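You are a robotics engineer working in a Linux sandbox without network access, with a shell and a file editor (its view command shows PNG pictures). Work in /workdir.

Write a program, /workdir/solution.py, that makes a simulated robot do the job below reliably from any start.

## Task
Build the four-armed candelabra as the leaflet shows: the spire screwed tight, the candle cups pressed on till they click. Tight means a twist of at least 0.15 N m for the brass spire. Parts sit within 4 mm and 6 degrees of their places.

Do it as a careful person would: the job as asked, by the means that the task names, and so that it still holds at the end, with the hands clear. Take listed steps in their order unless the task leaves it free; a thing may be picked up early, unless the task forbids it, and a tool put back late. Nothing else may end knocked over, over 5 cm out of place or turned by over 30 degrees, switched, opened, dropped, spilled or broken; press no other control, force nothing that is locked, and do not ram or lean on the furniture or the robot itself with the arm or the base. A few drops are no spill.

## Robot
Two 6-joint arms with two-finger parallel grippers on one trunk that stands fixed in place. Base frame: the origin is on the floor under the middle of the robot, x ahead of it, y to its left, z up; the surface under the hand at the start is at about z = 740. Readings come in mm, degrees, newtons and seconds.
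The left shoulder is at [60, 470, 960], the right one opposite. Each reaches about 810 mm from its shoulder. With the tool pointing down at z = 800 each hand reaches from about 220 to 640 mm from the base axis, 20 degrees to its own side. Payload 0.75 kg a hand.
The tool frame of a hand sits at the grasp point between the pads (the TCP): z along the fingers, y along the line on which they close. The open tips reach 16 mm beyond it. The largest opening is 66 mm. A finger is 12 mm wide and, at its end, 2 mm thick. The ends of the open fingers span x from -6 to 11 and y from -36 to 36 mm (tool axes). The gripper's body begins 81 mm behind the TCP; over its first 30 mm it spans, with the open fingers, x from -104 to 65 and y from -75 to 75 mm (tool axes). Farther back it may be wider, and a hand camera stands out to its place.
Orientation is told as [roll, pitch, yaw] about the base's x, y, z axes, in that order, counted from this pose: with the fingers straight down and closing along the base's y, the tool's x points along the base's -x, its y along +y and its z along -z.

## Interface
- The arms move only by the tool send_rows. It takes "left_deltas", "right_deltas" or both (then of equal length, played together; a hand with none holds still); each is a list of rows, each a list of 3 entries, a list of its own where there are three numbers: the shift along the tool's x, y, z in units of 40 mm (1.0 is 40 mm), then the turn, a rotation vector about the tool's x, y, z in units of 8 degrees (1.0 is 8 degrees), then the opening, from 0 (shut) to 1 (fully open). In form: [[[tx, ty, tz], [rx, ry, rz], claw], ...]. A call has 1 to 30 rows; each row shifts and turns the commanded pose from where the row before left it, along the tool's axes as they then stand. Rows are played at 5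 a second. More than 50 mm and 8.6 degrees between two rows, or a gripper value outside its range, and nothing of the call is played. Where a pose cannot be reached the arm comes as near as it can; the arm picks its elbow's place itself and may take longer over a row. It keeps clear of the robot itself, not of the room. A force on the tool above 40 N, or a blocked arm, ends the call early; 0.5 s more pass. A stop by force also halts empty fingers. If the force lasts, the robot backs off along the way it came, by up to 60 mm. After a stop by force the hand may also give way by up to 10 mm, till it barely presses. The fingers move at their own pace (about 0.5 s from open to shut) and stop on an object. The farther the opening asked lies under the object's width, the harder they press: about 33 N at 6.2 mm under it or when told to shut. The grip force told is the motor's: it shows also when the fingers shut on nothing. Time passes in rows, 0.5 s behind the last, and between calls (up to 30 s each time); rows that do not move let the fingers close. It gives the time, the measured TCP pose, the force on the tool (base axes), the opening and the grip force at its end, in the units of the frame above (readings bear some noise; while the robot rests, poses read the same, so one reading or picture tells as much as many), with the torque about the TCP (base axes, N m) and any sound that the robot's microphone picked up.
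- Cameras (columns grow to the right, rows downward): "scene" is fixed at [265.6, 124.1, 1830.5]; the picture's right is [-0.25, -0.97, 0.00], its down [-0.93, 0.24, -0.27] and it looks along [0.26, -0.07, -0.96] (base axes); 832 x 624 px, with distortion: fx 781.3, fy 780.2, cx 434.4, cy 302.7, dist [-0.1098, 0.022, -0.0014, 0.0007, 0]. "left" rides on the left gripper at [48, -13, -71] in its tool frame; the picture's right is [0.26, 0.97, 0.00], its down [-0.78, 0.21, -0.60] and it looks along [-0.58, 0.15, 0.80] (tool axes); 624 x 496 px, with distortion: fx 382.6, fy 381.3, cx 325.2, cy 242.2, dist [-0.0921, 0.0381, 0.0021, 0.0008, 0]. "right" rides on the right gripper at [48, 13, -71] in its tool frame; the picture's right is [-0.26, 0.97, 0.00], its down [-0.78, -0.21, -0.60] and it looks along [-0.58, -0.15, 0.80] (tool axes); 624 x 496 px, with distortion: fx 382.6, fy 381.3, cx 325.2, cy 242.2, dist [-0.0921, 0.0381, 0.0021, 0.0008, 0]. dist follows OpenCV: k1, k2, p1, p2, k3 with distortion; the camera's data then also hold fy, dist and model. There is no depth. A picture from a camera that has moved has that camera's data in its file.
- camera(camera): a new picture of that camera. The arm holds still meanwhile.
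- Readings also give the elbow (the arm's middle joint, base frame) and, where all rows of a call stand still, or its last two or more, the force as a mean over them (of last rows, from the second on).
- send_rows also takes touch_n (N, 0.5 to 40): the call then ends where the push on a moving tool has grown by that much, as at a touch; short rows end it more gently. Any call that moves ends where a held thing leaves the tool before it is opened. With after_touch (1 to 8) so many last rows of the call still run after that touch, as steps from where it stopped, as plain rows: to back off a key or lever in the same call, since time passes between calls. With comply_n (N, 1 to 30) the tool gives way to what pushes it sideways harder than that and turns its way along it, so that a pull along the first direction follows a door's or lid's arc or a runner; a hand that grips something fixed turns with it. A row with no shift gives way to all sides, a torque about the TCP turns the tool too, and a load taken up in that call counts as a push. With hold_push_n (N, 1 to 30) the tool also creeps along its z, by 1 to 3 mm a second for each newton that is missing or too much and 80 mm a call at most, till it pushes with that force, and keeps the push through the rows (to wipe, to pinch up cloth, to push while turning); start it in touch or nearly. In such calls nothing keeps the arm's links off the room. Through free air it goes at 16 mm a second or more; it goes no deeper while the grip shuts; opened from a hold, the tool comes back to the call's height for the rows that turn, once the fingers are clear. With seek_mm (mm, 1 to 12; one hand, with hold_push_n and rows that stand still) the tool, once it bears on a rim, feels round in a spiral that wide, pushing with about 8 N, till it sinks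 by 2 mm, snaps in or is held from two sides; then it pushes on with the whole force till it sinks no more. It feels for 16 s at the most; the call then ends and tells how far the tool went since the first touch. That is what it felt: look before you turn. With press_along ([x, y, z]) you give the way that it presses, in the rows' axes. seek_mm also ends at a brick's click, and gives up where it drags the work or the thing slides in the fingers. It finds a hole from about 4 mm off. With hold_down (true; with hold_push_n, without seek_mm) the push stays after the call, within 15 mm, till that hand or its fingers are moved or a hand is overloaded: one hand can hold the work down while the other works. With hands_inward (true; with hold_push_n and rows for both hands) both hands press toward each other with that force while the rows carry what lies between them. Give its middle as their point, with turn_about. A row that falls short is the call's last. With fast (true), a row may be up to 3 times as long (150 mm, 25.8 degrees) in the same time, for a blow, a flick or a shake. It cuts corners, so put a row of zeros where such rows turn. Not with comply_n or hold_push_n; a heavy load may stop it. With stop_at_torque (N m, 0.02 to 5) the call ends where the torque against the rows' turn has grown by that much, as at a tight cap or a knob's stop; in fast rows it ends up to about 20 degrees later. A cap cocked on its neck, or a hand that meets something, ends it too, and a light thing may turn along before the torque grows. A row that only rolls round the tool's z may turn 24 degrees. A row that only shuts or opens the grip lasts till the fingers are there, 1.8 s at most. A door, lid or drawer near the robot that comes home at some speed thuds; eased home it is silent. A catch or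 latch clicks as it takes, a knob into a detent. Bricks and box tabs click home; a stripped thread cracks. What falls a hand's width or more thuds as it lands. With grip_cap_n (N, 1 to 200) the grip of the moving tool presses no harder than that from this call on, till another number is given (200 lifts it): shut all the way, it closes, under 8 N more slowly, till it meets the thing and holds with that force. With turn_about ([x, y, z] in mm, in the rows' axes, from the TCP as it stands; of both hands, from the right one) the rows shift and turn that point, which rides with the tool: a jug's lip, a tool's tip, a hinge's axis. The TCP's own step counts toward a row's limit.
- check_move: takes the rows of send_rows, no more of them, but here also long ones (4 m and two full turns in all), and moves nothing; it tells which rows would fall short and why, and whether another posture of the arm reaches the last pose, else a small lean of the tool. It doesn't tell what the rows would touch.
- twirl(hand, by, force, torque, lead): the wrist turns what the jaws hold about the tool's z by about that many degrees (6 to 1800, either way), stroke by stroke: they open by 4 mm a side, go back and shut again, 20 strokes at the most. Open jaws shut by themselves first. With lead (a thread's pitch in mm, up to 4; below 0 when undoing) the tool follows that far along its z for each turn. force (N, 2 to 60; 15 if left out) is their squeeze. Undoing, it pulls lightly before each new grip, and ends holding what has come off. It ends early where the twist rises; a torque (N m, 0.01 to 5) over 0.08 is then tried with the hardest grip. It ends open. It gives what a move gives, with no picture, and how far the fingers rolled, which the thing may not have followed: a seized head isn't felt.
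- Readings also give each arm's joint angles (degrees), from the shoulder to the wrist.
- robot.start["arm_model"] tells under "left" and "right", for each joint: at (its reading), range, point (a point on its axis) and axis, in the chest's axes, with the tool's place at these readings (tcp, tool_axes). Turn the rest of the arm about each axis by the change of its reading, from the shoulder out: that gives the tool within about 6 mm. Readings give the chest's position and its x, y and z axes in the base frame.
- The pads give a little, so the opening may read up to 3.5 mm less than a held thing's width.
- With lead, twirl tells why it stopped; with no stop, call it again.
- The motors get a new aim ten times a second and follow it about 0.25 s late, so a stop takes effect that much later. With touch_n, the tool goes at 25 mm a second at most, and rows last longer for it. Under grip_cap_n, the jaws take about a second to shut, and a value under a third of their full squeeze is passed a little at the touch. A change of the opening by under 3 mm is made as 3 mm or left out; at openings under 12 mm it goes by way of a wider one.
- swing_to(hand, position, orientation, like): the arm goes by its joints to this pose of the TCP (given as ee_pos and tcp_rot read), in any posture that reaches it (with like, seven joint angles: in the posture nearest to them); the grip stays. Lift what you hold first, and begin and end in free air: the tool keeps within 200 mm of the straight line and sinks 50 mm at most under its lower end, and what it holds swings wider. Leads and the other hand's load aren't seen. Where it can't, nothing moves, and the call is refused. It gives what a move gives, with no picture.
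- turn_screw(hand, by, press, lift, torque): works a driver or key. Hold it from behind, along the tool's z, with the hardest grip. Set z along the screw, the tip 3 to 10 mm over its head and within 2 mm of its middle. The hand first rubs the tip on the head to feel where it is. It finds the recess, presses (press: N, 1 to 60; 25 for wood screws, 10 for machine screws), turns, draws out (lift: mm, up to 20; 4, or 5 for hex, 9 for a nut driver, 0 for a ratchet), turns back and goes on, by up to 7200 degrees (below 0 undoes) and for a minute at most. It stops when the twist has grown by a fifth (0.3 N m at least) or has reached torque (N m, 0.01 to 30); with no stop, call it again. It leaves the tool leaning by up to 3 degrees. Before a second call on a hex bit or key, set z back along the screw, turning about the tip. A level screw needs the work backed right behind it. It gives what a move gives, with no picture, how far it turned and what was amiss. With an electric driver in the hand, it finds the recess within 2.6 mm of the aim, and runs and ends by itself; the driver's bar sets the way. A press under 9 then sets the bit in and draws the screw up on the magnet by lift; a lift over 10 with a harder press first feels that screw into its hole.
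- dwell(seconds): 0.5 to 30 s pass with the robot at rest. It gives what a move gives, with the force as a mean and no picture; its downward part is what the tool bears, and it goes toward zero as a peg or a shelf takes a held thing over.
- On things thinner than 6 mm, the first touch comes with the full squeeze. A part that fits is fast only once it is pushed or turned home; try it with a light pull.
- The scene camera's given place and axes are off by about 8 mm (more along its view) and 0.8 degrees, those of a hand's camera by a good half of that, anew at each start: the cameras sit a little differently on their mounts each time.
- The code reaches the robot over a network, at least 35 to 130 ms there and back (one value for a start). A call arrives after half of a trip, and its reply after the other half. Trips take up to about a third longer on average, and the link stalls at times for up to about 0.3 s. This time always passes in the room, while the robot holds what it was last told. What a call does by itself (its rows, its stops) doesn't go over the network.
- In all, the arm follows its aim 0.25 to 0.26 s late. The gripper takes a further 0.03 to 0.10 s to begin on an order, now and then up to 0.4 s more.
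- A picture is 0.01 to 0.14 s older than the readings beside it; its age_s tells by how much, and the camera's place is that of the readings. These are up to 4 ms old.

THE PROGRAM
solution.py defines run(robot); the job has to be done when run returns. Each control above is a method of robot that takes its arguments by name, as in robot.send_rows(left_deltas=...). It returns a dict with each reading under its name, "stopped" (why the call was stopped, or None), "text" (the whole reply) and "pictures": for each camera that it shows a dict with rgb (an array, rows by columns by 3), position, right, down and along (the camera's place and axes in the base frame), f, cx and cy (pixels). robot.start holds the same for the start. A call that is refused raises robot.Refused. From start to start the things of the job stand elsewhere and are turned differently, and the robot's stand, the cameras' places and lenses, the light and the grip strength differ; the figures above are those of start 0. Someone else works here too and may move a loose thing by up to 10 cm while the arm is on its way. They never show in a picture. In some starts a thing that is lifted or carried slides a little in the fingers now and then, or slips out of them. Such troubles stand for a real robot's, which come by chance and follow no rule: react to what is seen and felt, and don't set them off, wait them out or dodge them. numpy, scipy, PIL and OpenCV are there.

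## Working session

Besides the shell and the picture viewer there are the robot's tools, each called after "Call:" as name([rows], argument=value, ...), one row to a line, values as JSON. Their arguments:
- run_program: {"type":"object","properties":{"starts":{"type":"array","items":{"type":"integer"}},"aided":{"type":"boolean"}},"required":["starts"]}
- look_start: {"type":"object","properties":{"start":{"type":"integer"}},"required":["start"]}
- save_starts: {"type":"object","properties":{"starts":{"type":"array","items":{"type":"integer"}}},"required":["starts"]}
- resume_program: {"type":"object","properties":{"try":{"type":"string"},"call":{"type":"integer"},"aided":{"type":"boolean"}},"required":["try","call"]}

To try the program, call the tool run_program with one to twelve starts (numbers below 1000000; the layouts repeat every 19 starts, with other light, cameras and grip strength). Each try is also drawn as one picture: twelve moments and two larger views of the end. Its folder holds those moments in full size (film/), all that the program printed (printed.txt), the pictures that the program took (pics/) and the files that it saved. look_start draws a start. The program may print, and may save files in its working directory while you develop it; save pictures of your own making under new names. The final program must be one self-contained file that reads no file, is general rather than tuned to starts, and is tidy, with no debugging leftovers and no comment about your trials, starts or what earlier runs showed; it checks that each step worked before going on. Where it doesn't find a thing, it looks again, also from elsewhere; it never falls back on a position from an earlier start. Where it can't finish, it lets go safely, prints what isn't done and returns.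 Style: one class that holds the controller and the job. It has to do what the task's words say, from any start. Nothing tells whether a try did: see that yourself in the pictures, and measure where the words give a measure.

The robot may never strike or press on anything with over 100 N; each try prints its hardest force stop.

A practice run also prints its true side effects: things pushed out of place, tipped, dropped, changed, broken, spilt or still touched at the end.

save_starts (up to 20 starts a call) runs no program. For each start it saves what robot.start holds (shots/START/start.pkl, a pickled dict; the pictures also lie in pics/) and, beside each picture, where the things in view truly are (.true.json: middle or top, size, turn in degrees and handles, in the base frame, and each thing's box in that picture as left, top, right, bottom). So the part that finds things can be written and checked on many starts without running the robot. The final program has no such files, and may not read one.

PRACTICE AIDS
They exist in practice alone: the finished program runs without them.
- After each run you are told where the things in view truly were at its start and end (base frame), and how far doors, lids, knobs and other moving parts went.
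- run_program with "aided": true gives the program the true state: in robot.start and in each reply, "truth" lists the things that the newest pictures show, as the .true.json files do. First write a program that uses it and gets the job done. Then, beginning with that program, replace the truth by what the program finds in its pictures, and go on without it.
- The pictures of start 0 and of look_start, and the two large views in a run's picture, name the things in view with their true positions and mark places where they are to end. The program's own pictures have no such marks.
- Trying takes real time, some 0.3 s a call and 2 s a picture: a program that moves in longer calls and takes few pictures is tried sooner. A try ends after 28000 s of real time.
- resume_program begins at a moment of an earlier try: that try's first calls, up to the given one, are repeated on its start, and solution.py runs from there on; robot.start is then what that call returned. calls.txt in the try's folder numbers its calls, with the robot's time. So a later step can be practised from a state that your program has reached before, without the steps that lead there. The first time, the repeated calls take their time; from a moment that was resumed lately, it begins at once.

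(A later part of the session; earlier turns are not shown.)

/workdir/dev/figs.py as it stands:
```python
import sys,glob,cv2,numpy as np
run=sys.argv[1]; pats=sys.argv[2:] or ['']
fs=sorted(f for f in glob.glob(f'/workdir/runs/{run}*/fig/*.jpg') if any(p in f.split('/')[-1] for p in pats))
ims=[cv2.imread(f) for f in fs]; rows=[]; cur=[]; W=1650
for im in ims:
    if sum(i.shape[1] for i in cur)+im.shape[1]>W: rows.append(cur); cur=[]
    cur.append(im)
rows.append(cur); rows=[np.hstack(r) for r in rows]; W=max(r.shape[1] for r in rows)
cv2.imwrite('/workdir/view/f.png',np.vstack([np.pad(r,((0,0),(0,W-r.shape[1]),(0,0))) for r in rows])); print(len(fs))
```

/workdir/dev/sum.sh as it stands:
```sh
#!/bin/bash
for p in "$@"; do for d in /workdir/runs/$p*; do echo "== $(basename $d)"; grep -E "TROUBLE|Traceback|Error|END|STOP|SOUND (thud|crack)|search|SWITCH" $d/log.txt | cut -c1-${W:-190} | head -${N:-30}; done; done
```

```bash
cd /workdir && bash dev/sum.sh 032
```

```text
== 032_start19
[45] search 19 (0.7,) 24s knop[619 -95 756] foot[483   6 754] cup[ 618 -191  756] stem[571 337 757] cup[ 654 -346  765] pan[ 538 -273  763] pan[ 453 -274  762] arm[465  97 765] pan[ 536 -183
[322]    STOP send_rows stopped in row 30 (left hand): the torque grew by the amount asked; the commanded pose is now the measured one
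[631] TROUBLE the arm does not go on | advance deliver set_down set_down put_on
[891] TROUBLE the cup does not go on | advance deliver install put_on
[996]   held cup gap 24.9 moved 3.1 sup 0.23/108 max 0.43 SWITCH 0.43/115 [-2.4  0.4  0.2][-0.8  2.  -1.5]
[1028]   held cup gap 25.0 moved 3.9 sup 0.30/101 max 0.39 SWITCH 0.39/144 [-0.4  1.1 -1.5][ 3.5 -6.2  0.2]
[1093] END built 17 faults [] t=3167 cpu=237
== 032_start21
[45] search 19 (0.7,) 27s knop[548 152 750] foot[516 -40 748] arm[509  55 757] arm[651 194 752] pan[ 538 -282  756] stem[628 356 750] pan[ 536 -192  757] pan[ 451 -193  756] spire[544  79 76
[204] TROUBLE the hub has not stayed on its seat | advance secure lose
[223] search 7 (0.75,) 8s missing {'hub': 1}
[256] search 15 (0.7,) 13s missing {'hub': 1}
[273] search 22 (0.62,) 17s missing {'hub': 1}
[290] search 29 (0.55,) 19s missing {'hub': 1}
[307] search 36 () 19s missing {'hub': 1}
[340] search 15 (0.7,) 12s missing {'hub': 1}
[357] search 22 (0.62,) 15s missing {'hub': 1}
[374] search 29 (0.55,) 17s missing {'hub': 1}
[392] search 36 () 19s missing {'hub': 1}
[425] search 15 (0.7,) 11s missing {'hub': 1}
[442] search 22 (0.62,) 14s missing {'hub': 1}
[458] search 29 (0.55,) 14s missing {'hub': 1}
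[475] search 36 () 16s missing {'hub': 1}
[475] END built 2 faults ['1 x hub not built in', '1 x knop not built in', '1 x spire not built in', '4 x arm not built in', '4 x pan not built in', '4 x cup not built in'] t=1852 cpu=294
== 032_start23
[45] search 19 (0.7,) 25s knop[597 137 748] foot[403  35 749] cup[ 642 -273  757] hub[604 229 748] stem[611 314 748] arm[440 434 745] pan[ 445 -195  756] pan[ 530 -286  756] pan[ 531 -196  7
[269]    SOUND thud
[284] TROUBLE the spire has not stayed on its seat | advance secure lose
[301] search 7 (0.75,) 7s missing {'spire': 1}
[335] search 15 (0.7,) 11s missing {'spire': 1}
[351] search 22 (0.62,) 13s spire[ 368 -117  748] missing {}
[356] TROUBLE the spire cannot be taken as it lies | advance fetch take take
[365]   held spire gap 57.1 moved 8.3 sup 0.32/168 max 0.43 SWITCH 0.43/162 [ 3.7  0.8 -5.2][-4.8  9.3  0.4]
[407]   held spire gap 22.8 moved 6.1 sup 0.26/104 max 0.36 SWITCH 0.36/105 [ 2.   1.1 -2.6][ 1.1 -3.9 -1.8]
[436]    SOUND thud
[451] TROUBLE the spire has not stayed on its seat | advance secure lose
[469] search 7 (0.75,) 2s spire[356 -59 746] missing {}
[522]   held spire gap 22.8 moved 6.8 sup 0.23/103 max 0.33 SWITCH 0.33/104 [ 1.3  1.  -5.4][ 1.  -3.  -0.4]
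[623]    STOP send_rows stopped in row 30 (right hand): the torque grew by the amount asked; the commanded pose is now the measured one
[806] TROUBLE the arm has shifted in the fingers | advance deliver install put_on enter enter sight sight check_slip
[811] TROUBLE the arm has shifted in the fingers | advance deliver install put_on enter enter sight sight check_slip
[816]   held arm gap 9.6 moved 8.6 sup 0.05/154 max 0.08 SWITCH 0.08/169 [4.3 0.2 2. ][ 0.1 -7.6 -4. ]
[817] TROUBLE the arm has shifted in the fingers | advance deliver set_down set_down put_on enter enter sight sight check_slip
[821]   held arm gap 10.4 moved 30.9 sup 0.05/172 max 0.19 SWITCH 0.19/187 [ 3.1 -0.2 -7.1][-1.1 25.1  2.3]
[822] TROUBLE the arm has shifted in the fingers | advance deliver install put_on enter enter sight sight check_slip
[822] END built 7 faults [] t=2652 cpu=225
== 032_start24
[45] search 19 (0.7,) 22s knop[559 114 753] foot[419 -19 752] cup[ 683 -185  749] cup[ 648 -318  762] pan[ 540 -204  760] pan[ 453 -292  760] pan[ 538 -294  760] arm[538 346 760] arm[406 162
[272] TROUBLE the spire was missed by the fingers | advance fetch free_up take take close_on close_on lose
[288] search 7 (0.75,) 4s missing {'spire': 1}
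[322] search 15 (0.7,) 8s spire[674  87 753] missing {}
[322] TROUBLE no spire can be taken | advance fetch free_up
[356] search 15 (0.7,) 6s missing {}
[356] TROUBLE no spire can be taken | advance fetch free_up
[389] search 15 (0.7,) 6s missing {}
[389] TROUBLE no spire can be taken | advance fetch free_up
[423] search 15 (0.7,) 6s missing {}
[423] TROUBLE no spire can be taken | advance fetch free_up
[423] END built 4 faults ['1 x spire not built in', '4 x arm not built in', '4 x pan not built in', '4 x cup not built in'] t=1141 cpu=138
== 032_start25
[45] search 19 (0.7,) 22s knop[545 -14 754] foot[424  62 753] cup[ 616 -205  753] pan[ 534 -285  760] pan[ 535 -195  760] arm[494 193 761] cup[ 696 -274  750] arm[622 292 765] pan[ 449 -285 
[143] TROUBLE the knop is not where it was | advance fetch take take refit refit lose
[161] search 7 (0.75,) 1s knop[457 -18 753] missing {}
[205] TROUBLE the spire has been pushed to a better place | advance fetch free_up shove shove lose
[239] search 15 (0.7,) 6s spire[619  -4 766] missing {}
[248]   held spire gap 22.7 moved 6.7 sup 0.21/102 max 0.38 SWITCH 0.38/101 [ 4.2  0.  -4.9][-0.1  0.9 -1.6]
[252]   held spire gap 22.7 moved 8.4 sup 0.21/100 max 0.29 SWITCH 0.29/114 [ 3.6 -0.3 -6.7][ 2.2  2.2 -4.9]
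[310]    SOUND thud
[323] TROUBLE the spire has not stayed on its seat | advance secure lose
[340] search 7 (0.75,) 2s spire[394 -78 752] missing {}
[485]    STOP send_rows stopped in row 8 (left hand): the torque grew by the amount asked; the commanded pose is now the measured one
[743]   held arm gap 13.0 moved 5.3 sup 0.12/100 max 0.15 SWITCH 0.15/100 [ 0.9 -0.1 -2.2][2.2 2.7 0.7]
[746]   held arm gap 13.0 moved 8.7 sup 0.14/99 max 0.18 SWITCH 0.18/103 [4.3 0.6 6.9][-1.8  3.9 -3.6]
[747] TROUBLE the arm has shifted in the fingers | advance deliver install put_on enter enter sight sight check_slip
[782]   held pan gap 45.4 moved 24.4 sup 0.42/142 max 0.56 SWITCH 0.56/170 [3.4 0.1 3. ][-3.2 53.6  7.2]
[785]    STOP send_rows stopped in row 4 (right hand): the held thing left the tool; the commanded pose is now the measured one
[785] TROUBLE the pan has slipped out | advance deliver install put_on travel go moved lose
[803] search 7 (0.75,) 2s pan[ 562 -213  753] missing {}
[994] TROUBLE the pan does not go on | advance deliver install put_on
[1002] TROUBLE the pan may have tipped | advance deliver put_aside lose
[1002] END built 12 faults [] t=2748 cpu=221
== 032_start28
[45] search 19 (0.7,) 22s knop[611 106 748] foot[446 -38 748] hub[598 230 747] stem[586 330 748] arm[443 381 749] spire[611  54 760] pan[ 526 -286  755] pan[ 441 -286  756] pan[ 527 -196  75
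[174] TROUBLE the stem has not stayed on its seat | advance secure lose
[192] search 7 (0.75,) 5s missing {'stem': 1}
[226] search 15 (0.7,) 6s stem[293 214 759] missing {}
[494]    STOP send_rows stopped in row 30 (left hand): the torque grew by the amount asked; the commanded pose is now the measured one
[564]    STOP send_rows stopped in row 3 (left hand): the torque grew by the amount asked; the commanded pose is now the measured one
[646]    STOP send_rows stopped in row 3 (left hand): the torque grew by the amount asked; the commanded pose is now the measured one
[700]    STOP send_rows stopped in row 3 (left hand): the torque grew by the amount asked; the commanded pose is now the measured one
[758]   held arm gap 14.9 moved 11.5 sup 0.28/101 max 0.40 SWITCH 0.40/99 [ 0.2 -0.7 -9.9][ 0.8 -0.4 -4.5]
[765] TROUBLE the foot is not where it was | advance deliver install put_on enter enter sight sight follow_work follow_work
[829]   held arm gap 14.7 moved 19.9 sup 0.20/220 max 0.32 SWITCH 0.32/226 [ 0.9  0.  -0.2][ 0.3 15.1  0.9]
[830] TROUBLE the arm does not go on | advance put_aside set_down set_down put_on
[914] TROUBLE the arm does not go on | advance put_aside set_down set_down put_on
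[995] TROUBLE the arm does not go on | advance put_aside set_down set_down put_on
[1086] TROUBLE the arm does not go on | advance put_aside set_down set_down put_on
[1158] TROUBLE the arm does not go on | advance put_aside set_down set_down put_on
[1158] END built 5 faults [] t=2751 cpu=211
== 032_start30
[45] search 19 (0.7,) 35s knop[ 567 -106  755] foot[ 454 -168  754] arm[563 -79 763] arm[463 113 763] cup[ 617 -362  755] arm[490  65 764] pan[ 452 -293  761] hub[607 131 756] stem[718 333 7
[301] TROUBLE no spire can be taken | advance fetch free_up
[336] search 15 (0.7,) 7s cup[ 508 -117  763] missing {}
[336] TROUBLE no spire can be taken | advance fetch free_up
[370] search 15 (0.7,) 6s missing {}
[370] TROUBLE no spire can be taken | advance fetch free_up
[370] END built 4 faults ['1 x spire not built in', '4 x arm not built in', '4 x pan not built in', '4 x cup not built in'] t=1052 cpu=129
== 032_start31
[45] search 19 (0.7,) 23s knop[632  30 750] foot[433  33 751] pan[ 534 -193  757] pan[ 534 -283  757] pan[ 449 -283  758] arm[381 331 753] arm[554 308 760] pan[ 449 -193  758] spire[604  87 
[266] TROUBLE the spire has not stayed on its seat | advance secure lose
[283] search 7 (0.75,) 2s spire[394  80 752] missing {}
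[297]   held spire gap 18.6 moved 6.2 sup 0.24/86 max 0.33 SWITCH 0.33/87 [ 3.4 -0.1 -4.7][-0.2  0.1 -2.8]
[302]   held spire gap 18.6 moved 4.8 sup 0.25/88 max 0.32 SWITCH 0.32/90 [ 1.8 -0.4 -4.1][-0.3  1.4 -0.1]
[412]    STOP send_rows stopped in row 25 (left hand): the torque grew by the amount asked; the commanded pose is now the measured one
[525] TROUBLE the arm has shifted in the fingers | advance deliver install put_on enter enter sight sight check_slip
[665] TROUBLE the arm has shifted in the fingers | advance deliver install put_on enter enter sight sight check_slip
[682] TROUBLE the arm has shifted in the fingers | advance deliver install put_on enter enter sight sight check_slip
[705] TROUBLE the arm has shifted in the fingers | advance deliver install put_on enter enter sight sight check_slip
[749]   held arm gap 14.3 moved 3.9 sup 0.29/48 max 0.38 SWITCH 0.38/48 [ 1.4 -0.  -3.4][-1.2  2.5  0.4]
[771] TROUBLE the arm has shifted in the fingers | advance deliver install put_on enter enter sight sight check_slip
[890]   held arm gap 13.0 moved 7.4 sup 0.22/85 max 0.29 SWITCH 0.29/99 [-1.6  0.6  2.2][-1.7  3.9 -0.6]
[1142] TROUBLE the cup was missed by the fingers | advance fetch take take close_on close_on lose
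[1142] END built 13 faults [] t=2899 cpu=235
```

```bash
cd /workdir && awk -F'[][]' '$2>=215 && $2<=285' runs/032_start23/log.txt | cut -c1-220; echo; awk -F'[][]' '$2>=225 && $2<=267' runs/032_start31/log.txt | cut -c1-220
```

```text
[216]   held spire gap 18.5 moved 1.1 sup 0.42/189 max 0.44  [ 0.1  0.1 -0.9][-0.3  0.1  0.6]
[218]   let go gap 18.5
[221] take spire [274. 139. 737.] left tilt 1 0 w 22.2 score -0.5 seat t=705
[227]   refit spire [0.59, 0.56, 0.89] [-1.1 -0.7  3.2][ 0.9 -0.7 -0. ] low 3.1
[230]   refit spire [0.61, 0.61, 1.03] [-0.  -0.2  0.4][ 0.  -0.1 -0. ] low 3.6
[233]   gripped 23.0
[235]   held spire gap 23.0 moved 3.9 sup 0.35/107 max 0.36  [ 0.5  0.2 -1.7][-0.3 -3.6 -0.3]
[240]   held spire gap 23.0 moved 3.6 sup 0.34/180 max 0.36  [-0.6  0.5  1.9][ 0.5  2.8 -0.5]
[240]   work sup 0.27 n 557 [0.  0.1 1.2][0.  0.1 0.1] slack [-0.5  1.9  3. ]
[240]   sight seat 0.32/316 [-0.7 -0.4  1. ][ 0.1 -0.1 -0. ] held 0.30/292 [-0.1  0.3  0.4][-0.   0.4 -0.3] at [-0.6 -0.2  9.7]
[245]   held spire gap 23.0 moved 1.4 sup 0.32/181 max 0.32  [-0.7 -0.1  0.9][0.4 0.5 0.1]
[245]   work sup 0.27 n 548 [-0.1  0.  -0.1][-0.   0.  -0.1] slack [-0.5  2.   2.8]
[245]   sight seat 0.33/246 [-0.5 -0.4  0.8][ 0.1 -0.1  0. ] held 0.28/291 [ 0.3  0.2 -0.6][-0.1 -0.  -0.2] at [ 2.  -0.9  2.9]
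[249]   held spire gap 23.0 moved 1.5 sup 0.31/180 max 0.33  [-0.2  0.1  0.7][-0.1  1.4 -0.1]
[249]   work sup 0.28 n 542 [ 0.2 -0.2 -0.2][-0.   0.   0.1] slack [-1.   1.9  2.6]
[249]   sight seat 0.36/220 [-0.5 -0.4  0.7][ 0.1 -0.1 -0. ] held 0.26/290 [ 0.1  0.1 -0.2][-0.1  0.1 -0.1] at [ 0.3 -0.1 -2.6]
[249]   WITHDRAW 17
[252]   held spire gap 23.0 moved 0.6 sup 0.30/182 max 0.32  [-0.2  0.1  0.4][-0.3 -0.9 -0.1]
[252]   work sup 0.26 n 556 [-0.3  0.1  0.5][-0. -0. -0.] slack [-0.7  2.   3. ]
[252]   sight seat 0.32/243 [-1.  -0.3  0.2][0. 0. 0.] held 0.26/292 [ 0.1 -0.1 -0.4][-0.1 -1.   0.1] at [1.7 0.1 5.5]
[258]   held spire gap 23.0 moved 1.1 sup 0.29/184 max 0.32  [-0.   0.   0.4][ 0.2  1.2 -0.1]
[258]   work sup 0.27 n 546 [-0.2 -0.2 -0.3][0. 0. 0.] slack [-0.8  2.2  2.8]
[258]   sight seat 0.36/343 [-0.4 -0.4  0.5][ 0.  -0.1 -0. ] held 0.26/291 [ 0.2 -0.1 -0.5][0.1 0.3 0.1] at [ 0.1 -1.3 -3.4]
[258]   ENTERED
[263]   slide 12 [ 0.1 -1.3  8.6] [ 0.7 -2.1  8.6] [ 0.4 -2.3  8.6] [ 0.3 -2.3  8.6] [-0.6  1.1  8.6] [-1.5  0.6  8.4]
[265]   held spire gap 23.0 moved 1.7 sup 0.33/175 max 0.33  [0.8 0.1 1. ][-0.5  1.1 -0.1]
[265]   HOME [-2.2  0.4  7.3]
[267]     0 False [] 5.19
[269]    SOUND thud
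[272]   work sup 0.27 n 346 [-0.3  0.  -0.8][-0.1  0.  -0.5] slack
[281]   work sup 0.33 n 229 [-0.2 -0.1 -0.2][-0.  -0.  -0.2] slack [0. 0. 0.]
[281]   SEATED spire inf sup 0.17/117 fill 0.00 [ 1.3 -2.9 -3.8][-1.1  0.7  0. ]
[284]   work sup 0.35 n 312 [-0.  -0.  -0.3][-0.  0.  0.] slack [0. 0. 0.] [0.1 1.9 1.4]
[284]   SEATED spire inf sup 0.12/435 fill 0.00 [ 1.2 -3.  -3. ][-0.4  2.1  0. ]
[284] TROUBLE the spire has not stayed on its seat | advance secure lose
[284] STOCK 1

[227]   held spire gap 22.7 moved 1.0 sup 0.46/263 max 0.47  [-0.1 -0.   0.6][-0.7  0.5  0. ]
[227]   work sup 0.25 n 565 [2.7 1.3 0.1][-0.1  0.   0.1] slack [-1.5 -2.1  2.9]
[227]   sight seat 0.33/235 [-0.6  0.   0.4][-0.1  0.1  0. ] held 0.42/366 [ 0.   0.1 -0.1][-0.1  0.2 -0. ] at [-1.5  0.2  5.4]
[232]   held spire gap 22.7 moved 0.2 sup 0.46/257 max 0.46  [-0.  -0.   0.2][ 0. -0.  0.]
[232]   work sup 0.24 n 558 [-0.3 -0.2  0.1][-0.   0.   0.1] slack [-1.3 -2.1  2.9]
[232]   sight seat 0.34/216 [-0.6 -0.1  0.4][-0.   0.1  0. ] held 0.42/360 [ 0.1  0.  -0.1][-0.1 -0.  -0. ] at [ 0.4 -2.  -2.2]
[232]   WITHDRAW 17
[235]   held spire gap 22.7 moved 0.4 sup 0.47/261 max 0.48  [-0.1 -0.1  0.3][0.2 0.2 0. ]
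[235]   work sup 0.25 n 581 [0.1 0.1 0.1][-0.  0.  0.] slack [-1.4 -1.9  3. ]
[235]   sight seat 0.33/237 [-0.5 -0.   0.3][-0.1  0.   0. ] held 0.43/366 [ 0.1  0.  -0.2][-0.1 -0.1 -0. ] at [-0.1 -2.8  6.2]
[239]   held spire gap 22.7 moved 0.4 sup 0.47/261 max 0.47  [-0.1  0.1  0.2][ 0.1  0.2 -0. ]
[239]   work sup 0.24 n 573 [-0.1 -0.1 -0. ][ 0.  -0.  -0.1] slack [-1.3 -2.   2.9]
[239]   sight seat 0.35/395 [-0.5  0.   0.3][-0.1  0.1  0. ] held 0.43/362 [ 0.1 -0.  -0.2][-0.1 -0.2  0. ] at [ 1.  -1.4  3.8]
[243]   held spire gap 22.7 moved 0.4 sup 0.44/256 max 0.45  [-0.1 -0.2  0.3][ 0.3 -0.2  0.1]
[243]   work sup 0.24 n 565 [ 0.   0.2 -0.2][0.  0.  0.1] slack [-1.6 -2.   2.8]
[243]   sight seat 0.34/203 [-0.5  0.   0.5][-0.1  0.  -0. ] held 0.40/360 [ 0.1  0.1 -0.3][-0.1  0.2 -0. ] at [-0.5 -2.4 -3.2]
[243]   ENTERED
[246]   slide 12 [-0.5 -2.4  8.8] [-1.8  1.   8.9] [-2.3  1.4  8.7] [-2.3  1.3  8.5]
[248]   held spire gap 22.7 moved 3.0 sup 0.45/263 max 0.45  [0.2 0.2 0.1][ 0.  -3.3 -0.1]
[248]   HOME [-1.5  0.7  8.5]
[250]     0 False [] 5.91
[255]   work sup 0.21 n 336 [ 0.5 -0.  -1.9][-0.  -0.1  0.2] slack
[264]   work sup 0.28 n 259 [ 0.5 -0.3 -0.2][-0.  -0.1  0.1] slack [0. 0. 0.]
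[264]   SEATED spire inf sup 0.11/224 fill 0.09 [-2.1 -3.6  3.3][-3.1 -1.  -0. ]
[266]   work sup 0.30 n 366 [ 0.2  0.  -0.3][-0. -0.  0.] slack [0. 0. 0.] [-0.7 -1.6  0.2]
[266]   SEATED spire inf sup 0.09/318 fill 0.05 [-0.7 -2.5 -3. ][-1.5  0.4  0. ]
[266] TROUBLE the spire has not stayed on its seat | advance secure lose
[266] STOCK 1
```

```bash
cd /workdir && grep -h -E "slide 12|HOME.*|^\[[0-9]+\]     [0-9]+ (True|False)" runs/032_start{19,23,25,28,31}/log.txt | grep -A2 "slide 12" | cut -c1-200; grep -h -A3 "slide 12" runs/029*/log.txt runs/028*/log.txt | cut -c1-200 | head -60; python3 dev/figs.py 032_start23 0249_ 0258_ 0245_
```

```text
[244]   slide 12 [-0.3 -1.2  5.8] [-0.8 -1.3  5.3]
[246]   HOME [-0.3 -1.   5.6]
[248]     0 False [] 5.49
--
[263]   slide 12 [ 0.1 -1.3  8.6] [ 0.7 -2.1  8.6] [ 0.4 -2.3  8.6] [ 0.3 -2.3  8.6] [-0.6  1.1  8.6] [-1.5  0.6  8.4]
[265]   HOME [-2.2  0.4  7.3]
[267]     0 False [] 5.19
[430]   slide 12 [-0.5  1.   8.9] [0.3 1.2 7.4]
[432]   HOME [-0.3  1.6  7.4]
[434]     0 False [] 5.87
[542]   slide 12 [-0.3 -2.   6.2] [-0.5 -1.1  3.5]
[544]   HOME [-0.9 -1.3  3.4]
[546]     0 False [] 3.29
--
[304]   slide 12 [-1.5  0.2  8.6] [-0.8  0.4  8.6] [-0.8  0.4  8.6] [-1.2 -1.3  8.7] [0.2 0.7 8.9] [-0.4 -0.7  8.4]
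[306]   HOME [-1.3 -0.7  8.4]
[308]     0 False [] 5.86
[407]   slide 12 [-1.5 -0.3  4.7] [-1.1 -0.4  4.7]
[409]   HOME [-1.1 -0.1  4.3]
[411]     0 False [] 3.68
--
[416]   slide 12 [1.3 1.5 8.7] [1.8 0.8 8.2]
[418]   HOME [1.  1.2 8.4]
[420]     0 False [] 5.96
--
[560]   slide 12 [ 4.   3.2 -3.8] [ 3.7  3.4 -3.6]
[562]   HOME [ 1.6  3.4 -3.2]
[564]     0 True [] 0
--
[642]   slide 12 [ 3.9  3.9 -2.8] [ 3.6  3.9 -2.6]
[644]   HOME [ 1.5  3.8 -3.5]
[646]     0 True [] 0
--
[695]   slide 12 [ 4.6  4.3 -4. ] [ 4.   4.3 -3.9]
[697]   HOME [ 3.6  3.9 -3.3]
[700]     0 True [] 0
--
[246]   slide 12 [-0.5 -2.4  8.8] [-1.8  1.   8.9] [-2.3  1.4  8.7] [-2.3  1.3  8.5]
[248]   HOME [-1.5  0.7  8.5]
[250]     0 False [] 5.91
[332]   slide 12 [ 0.1 -0.4  5.4] [ 0.5 -0.4  5.2]
[334]   HOME [-0.1 -0.2  5.4]
[336]     0 False [] 5.22
[239]   slide 12 [-0.  -0.4 16.4] [-0.9 -0.2 12.7] [-0.9 -0.  12.7] [-1.1  0.  12.5] [-1.2  0.2 12.5] [-1.2  0.2 12.5] [-0.8 -0.2 12.4] [-0.   1.9  7.3] [0.1 1.8 7.2]
[241]     0 False [] 5.94
[245]   work sup 0.22 n 268 [-0.3 -1.1 -1.7][ 0.1  0.  -0. ] slack
[252]     1 False [] 5.05
--
[233]   slide 12 [-0.2 -1.  17.1] [-0.5 -1.7 10.6] [-1.1 -2.   9.7] [-1.7 -2.2  9.6] [-1.6 -2.   9.7] [-1.1 -1.2  9.5] [-0.8 -1.1  9.5] [-1.  -1.2  9.5] [-0.9 -1.2  9.4] [-1.  -1.1  9.6] [-0.1 -0.7  9
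[237]   held spire gap 22.3 moved 1.2 sup 0.36/259 max 0.40  [-0.  -0.4 -0.4][ 0.5 -1.5  0.4]
[237]   work sup 0.25 n 428 [ 0.4 -0.   0.8][-0.1 -0.1  0.1] slack [-0.1  1.2  1.6]
[237]   sight seat 0.31/406 [ 0.2 -0.2  0.9][-0.   0.1 -0. ] held 0.29/363 [-0.2 -0.1  0.2][0.2 0.6 0.1] at [ 1.2 -0.8 20.6]
--
[243]   slide 12 [-0.3 -0.1 16.5] [-0.3  0.2  7.8] [-1.  -0.8  7.4]
[245]     0 False [] 5.2
[247]    SOUND thud
[249]   work sup 0.28 n 244 [-0.3 -0.4 -1.1][0.1 0.1 0.3] slack
--
[339]   slide 12 [-1.3  0.3 15.2] [-0.2  0.2  7.2]
[341]     0 False [] 5.86
[345]   work sup 0.24 n 275 [ 0.5  0.2 -1.7][-0. -0.  0.] slack
[352]     1 False [] 4.98
--
[224]   slide 12 [-0.1 -0.1 16.9] [ 0.4  2.  11. ] [ 0.4  1.9 10.9] [-0.5 -0.2  5.7]
[226]     0 False [] 4.99
[230]   work sup 0.28 n 283 [ 0.2  0.1 -0.6][-0.1  0.  -0.2] slack
[236]     1 False [] 4.1
--
[202]   slide 12 [ 0.2 -0.4 16.1] [ 0.4 -0.1 11.8] [ 0.5 -0.1 11.7] [ 0.5 -0.1 11.7] [ 0.8  0.8 11.7] [ 0.8  1.  11.9] [ 0.9  1.  11.7] [ 1.   1.8 11.8] [ 0.1 -0.3 11.9] [ 0.8  0.9 11.8]
[207]   held spire gap 22.6 moved 1.8 sup 0.39/238 max 0.42  [-1.3 -0.2  1. ][1.  0.1 0.1]
[207]   work sup 0.26 n 622 [-0.2 -0.2  0.5][-0.1  0.  -0.1] slack [1.  2.  2.1]
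[207]   sight seat 0.31/298 [0.8 0.3 0.1][-0.1  0.1 -0. ] held 0.36/335 [ 0.8 -0.2 -0.6][0.3 1.1 0.2] at [-0.4  0.  23.8]
--
[223]   slide 12 [-0.6 -0.5 15.7] [-0.3  0.3 11.1] [-0.3  0.2 11.1] [ 0.   0.4 11. ] [ 0.1  0.8 10.9] [-0.   0.7 11.1] [-0.   0.6 11. ] [ 0.3  1.4 10.9] [ 0.2 -0.3 11. ] [ 1.2  1.2 11.1]
[224] TROUBLE the spire does not go on | advance install put_on
[224]   set down [275. 140. 736.] 3
[226]   held spire gap 22.6 moved 2.1 sup 0.23/102 max 0.23  [ 0.8  0.2 -1.1][-0.8 -1.2 -0.1]
--
[261]   slide 12 [-0.7  0.6 17.1] [-0.5  0.5 13.2] [-0.4  0.6 13.1] [-0.1  0.9 12.8] [ 0.5  1.4 12.9] [ 0.6  1.5 12.8] [ 0.6  1.  12.8] [ 0.5  1.5 12.8] [ 0.3  0.4 12.7] [ 1.4  1.  12.6]
[265]   held spire gap 22.8 moved 2.3 sup 0.35/306 max 0.39  [ 0.2  0.  -1.5][-1.3  2.5  0.2]
[265]   work sup 0.28 n 477 [-0.3 -0.   0.7][0.  0.1 0.1] slack [0.7 1.  1.8]
[265]   sight seat 0.27/359 [0.9 0.2 0.3][ 0.  -0.2  0. ] held 0.34/306 [-0.2  0.1  0.2][ 0.1  0.9 -0.1] at [-1.6  0.3 23.7]
--
[274]   slide 12 [ 0.1 -0.3 16.5] [2.1 2.  9.8] [2.5 2.5 7.8]
[276]     0 False [] 5.63
[278]    SOUND thud
[280]   work sup 0.34 n 263 [-1.4  1.  -0.3][-0.  -0.1 -1. ] slack
--
[424]   slide 12 [ 0.2  0.4 16.5] [0.7 0.5 6.5] [0.5 0.5 6.5]
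[426]     0 False [] 5.69
[430]   work sup 0.36 n 289 [0.4 0.3 0. ][-0.1  0.   0.2] slack
[437]     1 False [] 4.8
3
```

View /workdir/view/f.png

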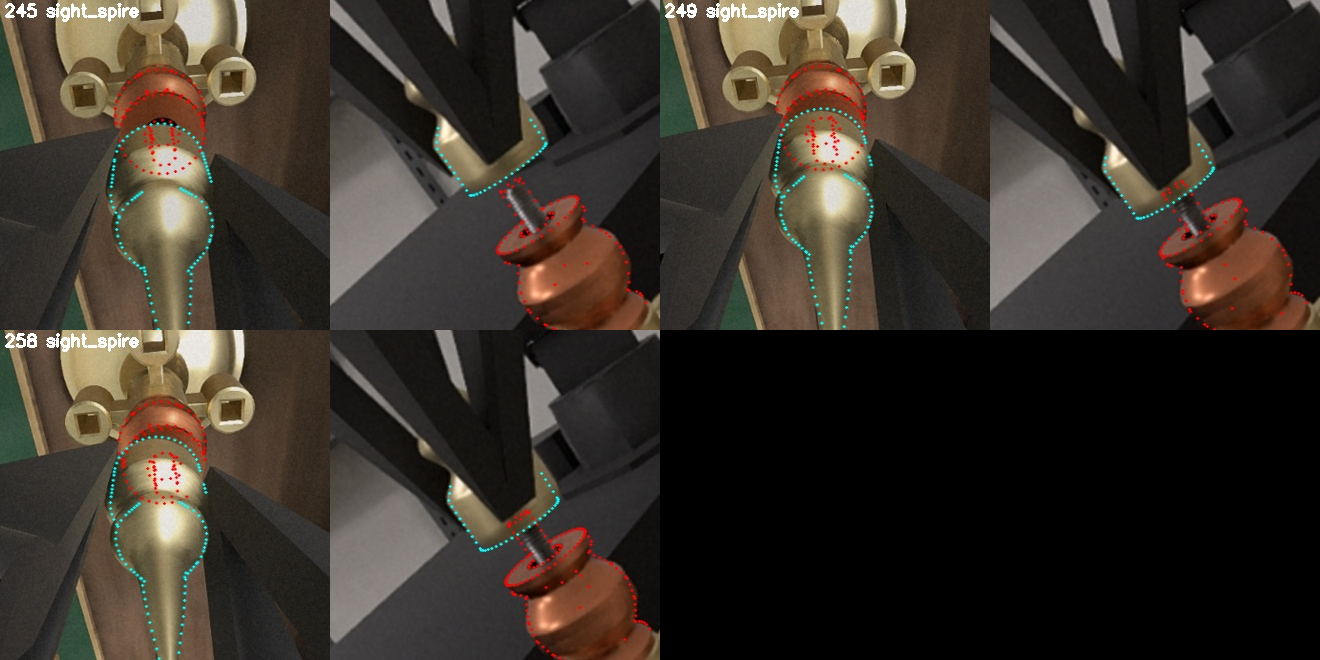

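```bash
cd /workdir && awk -F'[][]' '$2>=45 && $2<=176' runs/032_start28/log.txt | cut -c1-200; echo; awk -F'[][]' '$2>=395 && $2<=425 || $2>=490 && $2<=570' runs/032_start28/log.txt | cut -c1-200
```

```text
[45] calib [134 135 132 108 115 420 181  82 179 180  93 184 191 136 500 343 146 254 173] jitter 0.16
[45] search 19 (0.7,) 22s knop[611 106 748] foot[446 -38 748] hub[598 230 747] stem[586 330 748] arm[443 381 749] spire[611  54 760] pan[ 526 -286  755] pan[ 441 -286  756] pan[ 527 -196  755] cup[ 51
[45] take foot [446. -38. 748.] left tilt 60 60 w 6.1 score 0.9 seat t=219
[51]   refit foot [1.15, 1.16, 1.16, 0.9, 1.15, 1.22] [-0.1  0.5  0.4][ 0.2 -0.2  1.8] low 1.0
[53]   refit foot [1.11, 1.08, 1.14, 0.77, 1.12, 1.17] [-0. -0. -0.][0.  0.1 0.4] low 0.8
[56]   gripped 6.7
[58]   let go gap 6.7
[64] foot [2.4 0.  0.8][ 0.  -0.   1.3] 1 sup 0.39 [-2.1 -0.  -2.1][ 0.3 -0.5 -0.1]
[64] take stem [586. 330. 748.] left tilt 60 60 w 35.4 score 0.9 seat t=315
[70]   refit stem [0.67, 0.66, 0.12, 0.85] [-0.1 -1.6 -0.8][-0.2  0.8  0. ] low -0.9
[73]   gripped 34.6
[75]   held stem gap 34.6 moved 1.8 sup 0.35/139 max 0.36  [ 1.5  0.3 -0.6][0.5 0.3 0.4]
[80]   held stem gap 34.6 moved 0.5 sup 0.52/253 max 0.52  [-0.1  0.1  0.1][-0.  -0.5  0.6]
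[80]   work sup 0.28 n 121 [ 3.1 -0.8 -0.1][ 0.1  0.1 -0. ] slack [1.3 2.2 0.7]
[80]   sight seat 0.24/199 [-0.   0.2 -0.3][-0.2 -0.  -0. ] held 0.54/365 [-0.  0.  0.][ 0.  -0.1  0. ] at [ 0.4 -5.9  9.4]
[84]   held stem gap 34.6 moved 0.2 sup 0.49/259 max 0.50  [ 0.1 -0.  -0.1][-0.1  0.2 -0.1]
[84]   work sup 0.31 n 120 [-0.1 -0.1  0.2][ 0.   0.  -0.1] slack [1.4 2.1 0.9]
[84]   sight seat 0.26/188 [-0.   0.   1.7][-0.  -0.1 -0. ] held 0.52/377 [ 0. -0.  0.][ 0.   0.1 -0. ] at [-1.6 -0.1  2.5]
[88]   held stem gap 34.6 moved 0.1 sup 0.50/256 max 0.51  [-0.1  0.  -0. ][ 0.  -0.1  0.1]
[88]   work sup 0.21 n 91 [ 4.1 -2.6 -0. ][ 0.  0. -0.] slack [1.5 2.3 0.6]
[88]   sight seat 0.18/156 [-0.2  0.   0. ][-0.   0.  -0.1] held 0.52/375 [-0.  0.  0.][0. 0. 0.] at [ 1.4 -4.  -5. ]
[88]   WITHDRAW 157
[91]   held stem gap 34.6 moved 0.1 sup 0.50/258 max 0.50  [ 0. -0.  0.][-0.1 -0.1  0. ]
[91]   work sup 0.19 n 106 [ 0.4 -0.2  0.2][ 0.   0.  -0.1] slack [1.8 2.6 0.9]
[91]   sight seat 0.11/199 [-1.1  4.1  1.8][0.7 0.  0. ] held 0.52/375 [-0.   0.   0.2][ 0.  -0.   0.1] at [ 1.6 -8.4  5.3]
[96]   held stem gap 34.6 moved 0.2 sup 0.50/261 max 0.51  [ 0.  -0.  -0.2][ 0.   0.1 -0.1]
[96]   work sup 0.19 n 108 [ 0.   0.2 -0.3][ 0.   0.  -0.1] slack [1.6 2.6 0.6]
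[96]   sight seat 0.13/199 [-1.2  4.3  0.8][0.5 0.1 0. ] held 0.51/379 [-0.   0.   0.1][ 0.  -0.   0.1] at [ 0.7 -2.9  4.5]
[102]   held stem gap 34.6 moved 0.2 sup 0.49/260 max 0.49  [ 0.1 -0.  -0.1][-0. -0.  0.]
[102]   work sup 0.21 n 105 [ 0.1  0.1 -0.2][-0.   0.  -0.1] slack [1.4 2.5 0.9]
[102]   sight seat 0.17/179 [ 0.   0.2 -0.1][-0.2  0.  -0.1] held 0.51/379 [ 0.  0. -0.][ 0.   0.1 -0. ] at [-1.   0.3 -3.2]
[102]   ENTERED
[111]   slide 152 [ -1.    0.3 148.8] [  0.5   0.5 147.3] [  0.7   1.1 146.7] [  0.7   1.1 146.6] [  1.    1.1 146.6] [  0.9   2.6 144.3] [  2.2   2.1 144.8] [  1.8   3.  144. ] [  1.9   3.1 143. ] [ 
[113]   held stem gap 34.0 moved 12.5 sup 0.50/245 max 0.50  [-2. -0. -2.][ -0.1 -16.3   0.1]
[113]   NOT HOME [  3.7  -3.1 146.1]
[113]   WITHDRAW 164
[117]   held stem gap 34.0 moved 0.3 sup 0.44/237 max 0.44  [ 0.   0.  -0.1][-0.2 -0.2  0.2]
[117]   work sup 0.38 n 345 [-4.   1.9 -0.5][0. 0. 0.] slack [ 1.5  2.5 -0.2]
[117]   sight seat 0.20/171 [ 0.1 -0.7 -0.4][-0.1  0.1 -0. ] held 0.41/324 [-0.  -0.  -0.1][-0.2 -0.2  0.1] at [-0.2 -2.4 16.1]
[122]   held stem gap 34.0 moved 0.3 sup 0.45/305 max 0.45  [-0.1 -0.   0.1][ 0.2  0.1 -0.1]
[122]   work sup 0.37 n 351 [-0.2 -0.3  0.2][-0.  0.  0.] slack [1.6 2.1 0.4]
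[122]   sight seat 0.25/186 [-0.2  0.3 -1.1][0.1 0.1 0. ] held 0.45/305 [-0. -0. -0.][-0.   0.1 -0. ] at [ 0.4 -0.7  8.1]
[127]   held stem gap 34.0 moved 0.2 sup 0.44/310 max 0.44  [0. 0. 0.][ 0.  -0.2 -0. ]
[127]   work sup 0.37 n 351 [ 0.1 -0.1  0.3][-0.  0.  0.] slack [1.7 2.1 0.7]
[127]   sight seat 0.23/186 [-0.6  1.1 -0.3][0.  0.1 0. ] held 0.43/306 [-0. -0.  0.][-0.1  0.1  0. ] at [ 0.7 -0.9  5.3]
[133]   held stem gap 34.0 moved 0.2 sup 0.42/309 max 0.43  [ 0.  -0.  -0.1][-0.1 -0.2  0.1]
[133]   work sup 0.37 n 351 [-0.4  0.3 -0.2][0.  0.  0.1] slack [1.6 2.  0.2]
[133]   sight seat 0.21/163 [-0.6  1.4  0. ][-0.1  0.1  0. ] held 0.42/312 [-0. -0.  0.][-0.   0.2  0. ] at [ 1.2 -1.4 -1.3]
[133]   WITHDRAW 157
[136]   held stem gap 34.0 moved 0.1 sup 0.44/310 max 0.44  [0. 0. 0.][ 0.1  0.  -0.1]
[136]   work sup 0.37 n 352 [ 0.2 -0.   0.2][ 0. -0.  0.] slack [1.7 2.1 0.5]
[136]   sight seat 0.22/188 [-0.7  1.3 -0.3][-0.   0.1  0. ] held 0.43/312 [-0.  0.  0.][ 0.   0.1 -0. ] at [ 0.7 -3.1  5.9]
[140]   held stem gap 34.0 moved 0.1 sup 0.44/312 max 0.44  [ 0.  0. -0.][-0.  -0.1  0. ]
[140]   work sup 0.36 n 354 [-0.2 -0.2  0.1][-0.  0.  0.] slack [1.9 1.9 0.6]
[140]   sight seat 0.23/194 [-0.3  0.4 -1.2][0.1 0.2 0. ] held 0.42/305 [-0. -0. -0.][-0.1  0.1 -0. ] at [-0.7 -1.1  6.1]
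[146]   held stem gap 34.0 moved 0.6 sup 0.42/308 max 0.43  [-0.1  0.  -0.1][ 0.  -0.8  0.1]
[146]   work sup 0.37 n 353 [-0.1  0.4  0. ][-0.   0.1  0.1] slack [1.3 2.1 0.4]
[146]   sight seat 0.21/187 [-0.5  0.9 -0.1][0.  0.1 0. ] held 0.41/309 [-0. -0.  0.][-0.  0. -0.] at [ 1.3 -1.5 -0. ]
[146]   WITHDRAW 157
[149]   held stem gap 34.0 moved 0.1 sup 0.43/311 max 0.43  [-0. -0. -0.][ 0.   0.1 -0. ]
[149]   work sup 0.36 n 355 [-0.2 -0.3 -0.1][0.  0.  0.1] slack [1.7 1.9 0.3]
[149]   sight seat 0.22/198 [-0.3  0.4 -1.4][0.1 0.1 0. ] held 0.44/310 [-0. -0. -0.][-0.1  0.  -0. ] at [ 0.8 -1.4  7.7]
[154]   held stem gap 34.0 moved 0.2 sup 0.42/308 max 0.42  [0. 0. 0.][ 0.1 -0.2  0. ]
[154]   work sup 0.37 n 357 [ 0.5  0.2 -0.1][-0.   0.   0.1] slack [1.4 2.3 0.3]
[154]   sight seat 0.22/198 [-0.4  0.9 -0.3][0.  0.1 0. ] held 0.42/309 [-0. -0.  0.][ 0.   0.1 -0.1] at [-0.1 -1.6  4.9]
[158]   held stem gap 34.0 moved 0.2 sup 0.42/310 max 0.42  [ 0.  0. -0.][-0.1  0.1  0.1]
[158]   work sup 0.36 n 358 [-0.2  0.1  0.1][-0.   0.   0.1] slack [1.3 2.1 0.4]
[158]   sight seat 0.22/189 [-0.7  1.6  1.2][-0.2  0.  -0. ] held 0.41/313 [0.  0.  0.1][ 0.  0. -0.] at [-1.  -0.2 -7.8]
[158]   ENTERED
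[164]   slide 152 [ -1.   -0.2 144.2] [ -0.9   1.1 134.5] [ -2.1   1.2 123.1] [-0.3  3.3 87.6] [-1.   2.3 50.9] [-1.7  1.1 15.2] [-1.4  0.6  0.7]
[166]   held stem gap 34.0 moved 0.5 sup 0.33/270 max 0.34  [ 0. -0. -0.][ 0.1  0.6 -0.2]
[166]   HOME [-2.3  1.2  1.4]
[166]   let go gap 34.0
[171]   work sup 0.38 n 487 [-1.1  1.5  0.1][ 0.1 -0.1 -0. ] slack [-0.1  1.2  0.4]
[171]   SEATED stem inf sup 0.06/560 fill 0.42 [-0.4  1.4  1.3][-2.6  0.6  0. ]
[174]   work sup 0.34 n 788 [-0.8  0.4 -0.3][-0.  -0.1  0.1] slack [-0.5  0.3  0.1] [1.2 0.6 0.1]
[174]   SEATED stem inf sup 0.05/812 fill 0.26 [-0.8  2.3  2.5][-4.4  2.1  0.1]
[174] TROUBLE the stem has not stayed on its seat | advance secure lose
[174] STOCK 1

[395]   refit spire [0.5, 0.5, 0.93] [0.1 0.  0.1][-0.1  0.2 -0. ] low 1.1
[398]   gripped 22.7
[400]   held spire gap 22.7 moved 4.7 sup 0.28/106 max 0.29  [ 2.1  0.2 -2.5][-0.7 -2.4 -0.2]
[405]   held spire gap 22.5 moved 4.1 sup 0.45/185 max 0.47  [-1.   0.1  1.5][ 1.1  3.2 -0.1]
[405]   work sup 0.23 n 457 [-1.2 -0.5  1.3][-0.  -0.   0.1] slack [ 1.8 -0.5  2.9]
[405]   sight seat 0.32/321 [-0.5 -0.5  1.8][-0.   0.2  0. ] held 0.37/293 [ 0.3  0.1 -0.2][-0.3 -0.5 -0.1] at [-0.7  2.4  8.9]
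[410]   held spire gap 22.5 moved 2.2 sup 0.43/175 max 0.44  [-0.6  0.1  0.8][ 0.5  1.6 -0.1]
[410]   work sup 0.21 n 461 [ 0.1 -0.   0.2][ 0.   0.  -0.1] slack [ 1.9 -0.   3.2]
[410]   sight seat 0.30/381 [-0.9 -0.8  1.2][-0.1  0.4  0. ] held 0.39/282 [ 0.3 -0.1 -0.4][-0.1 -0.4  0.1] at [0.4 0.9 2.1]
[415]   held spire gap 22.5 moved 1.6 sup 0.40/175 max 0.41  [-0.5  0.1  0.7][ 0.5  1.  -0.1]
[415]   work sup 0.22 n 454 [-0.5 -0.4  0.3][ 0.   0.1 -0. ] slack [2.3 0.7 2.8]
[415]   sight seat 0.31/345 [-1.1 -1.   0.6][-0.1  0.4 -0. ] held 0.36/283 [ 0.4 -0.1 -0.6][-0.3 -0.7  0.1] at [ 1.3  1.5 -3.3]
[415]   ENTERED
[416]   slide 12 [1.3 1.5 8.7] [1.8 0.8 8.2]
[418]   held spire gap 22.5 moved 1.0 sup 0.38/174 max 0.42  [-0.3  0.1  0.4][ 0.1  0.7 -0.1]
[418]   HOME [1.  1.2 8.4]
[420]     0 False [] 5.96
[425]   work sup 0.22 n 323 [-0.4  0.9 -0.5][-0.1 -0.   0.1] slack
[490]   work sup 0.24 n 323 [ 0.1 -0.2  0.1][-0.  0. -0.] slack
[494]    STOP send_rows stopped in row 30 (left hand): the torque grew by the amount asked; the commanded pose is now the measured one
[494]     7 True [] 0
[499]   work sup 0.26 n 327 [-0.1  0.2  0.1][ 0.  0. -0.] slack
[508]     8 True [0.1 0.1 0.1 0.2] 0
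[512]   work sup 0.23 n 318 [ 0.3  0.  -0.2][ 0. -0. -0.] slack
[521]     9 True [0.2 0.2 0.3 0.3] 0
[525]   work sup 0.24 n 315 [ 0.3 -0.3  0.2][-0. -0. -0.] slack
[534]     10 True [0.2 0.2 0.3 0.2] 0
[539]   work sup 0.25 n 312 [-0.2  0.1  0. ][-0.1 -0.  -0. ] slack
[547]     11 True [0.3 0.2 0.2 0.1] 0
[553]   work sup 0.33 n 216 [-0.3  0.5 -0.5][-0.  -0.  -0.1] slack [0. 0. 0.]
[553]   SEATED spire 4.1 sup 0.32/226 fill 0.97 [ 3.7 -0.8  4.1][ 0.8 -0.8 -0. ]
[556]   work sup 0.29 n 375 [-0.2 -0.   0.6][-0.   0.  -0.1] slack [0. 0. 0.] [-0.1  0.7  1.1]
[556]   SEATED spire 2.8 sup 0.25/312 fill 0.99 [ 4.   0.4 -2.9][-0.7 -1.   0. ]
[556] RETAKE spire
[560]   slide 12 [ 4.   3.2 -3.8] [ 3.7  3.4 -3.6]
[562]   held spire gap 22.7 moved 2.5 sup 0.32/273 max 0.37  [ 0.9  0.2 -0.1][ 1.8  3.4 -0.2]
[562]   HOME [ 1.6  3.4 -3.2]
[564]    STOP send_rows stopped in row 3 (left hand): the torque grew by the amount asked; the commanded pose is now the measured one
[564]     0 True [] 0
[569]   work sup 0.24 n 322 [ 0.2 -0.5 -0.1][-0.   0.  -0.3] slack
```

```bash
cd /workdir && cat dev/figs.py; python3 dev/figs.py 032_start28 0084_ 0088_ 0091_ 0102_ 0113_ 0158_ 0171_ 0174_
```

```text
import sys,glob,cv2,numpy as np
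run=sys.argv[1]; pats=sys.argv[2:] or ['']
fs=sorted(f for f in glob.glob(f'/workdir/runs/{run}*/fig/*.jpg') if any(p in f.split('/')[-1] for p in pats))
ims=[cv2.imread(f) for f in fs]; rows=[]; cur=[]; W=1650
for im in ims:
    if sum(i.shape[1] for i in cur)+im.shape[1]>W: rows.append(cur); cur=[]
    cur.append(im)
rows.append(cur); rows=[np.hstack(r) for r in rows]; W=max(r.shape[1] for r in rows)
cv2.imwrite('/workdir/view/f.png',np.vstack([np.pad(r,((0,0),(0,W-r.shape[1]),(0,0))) for r in rows])); print(len(fs))
8
```

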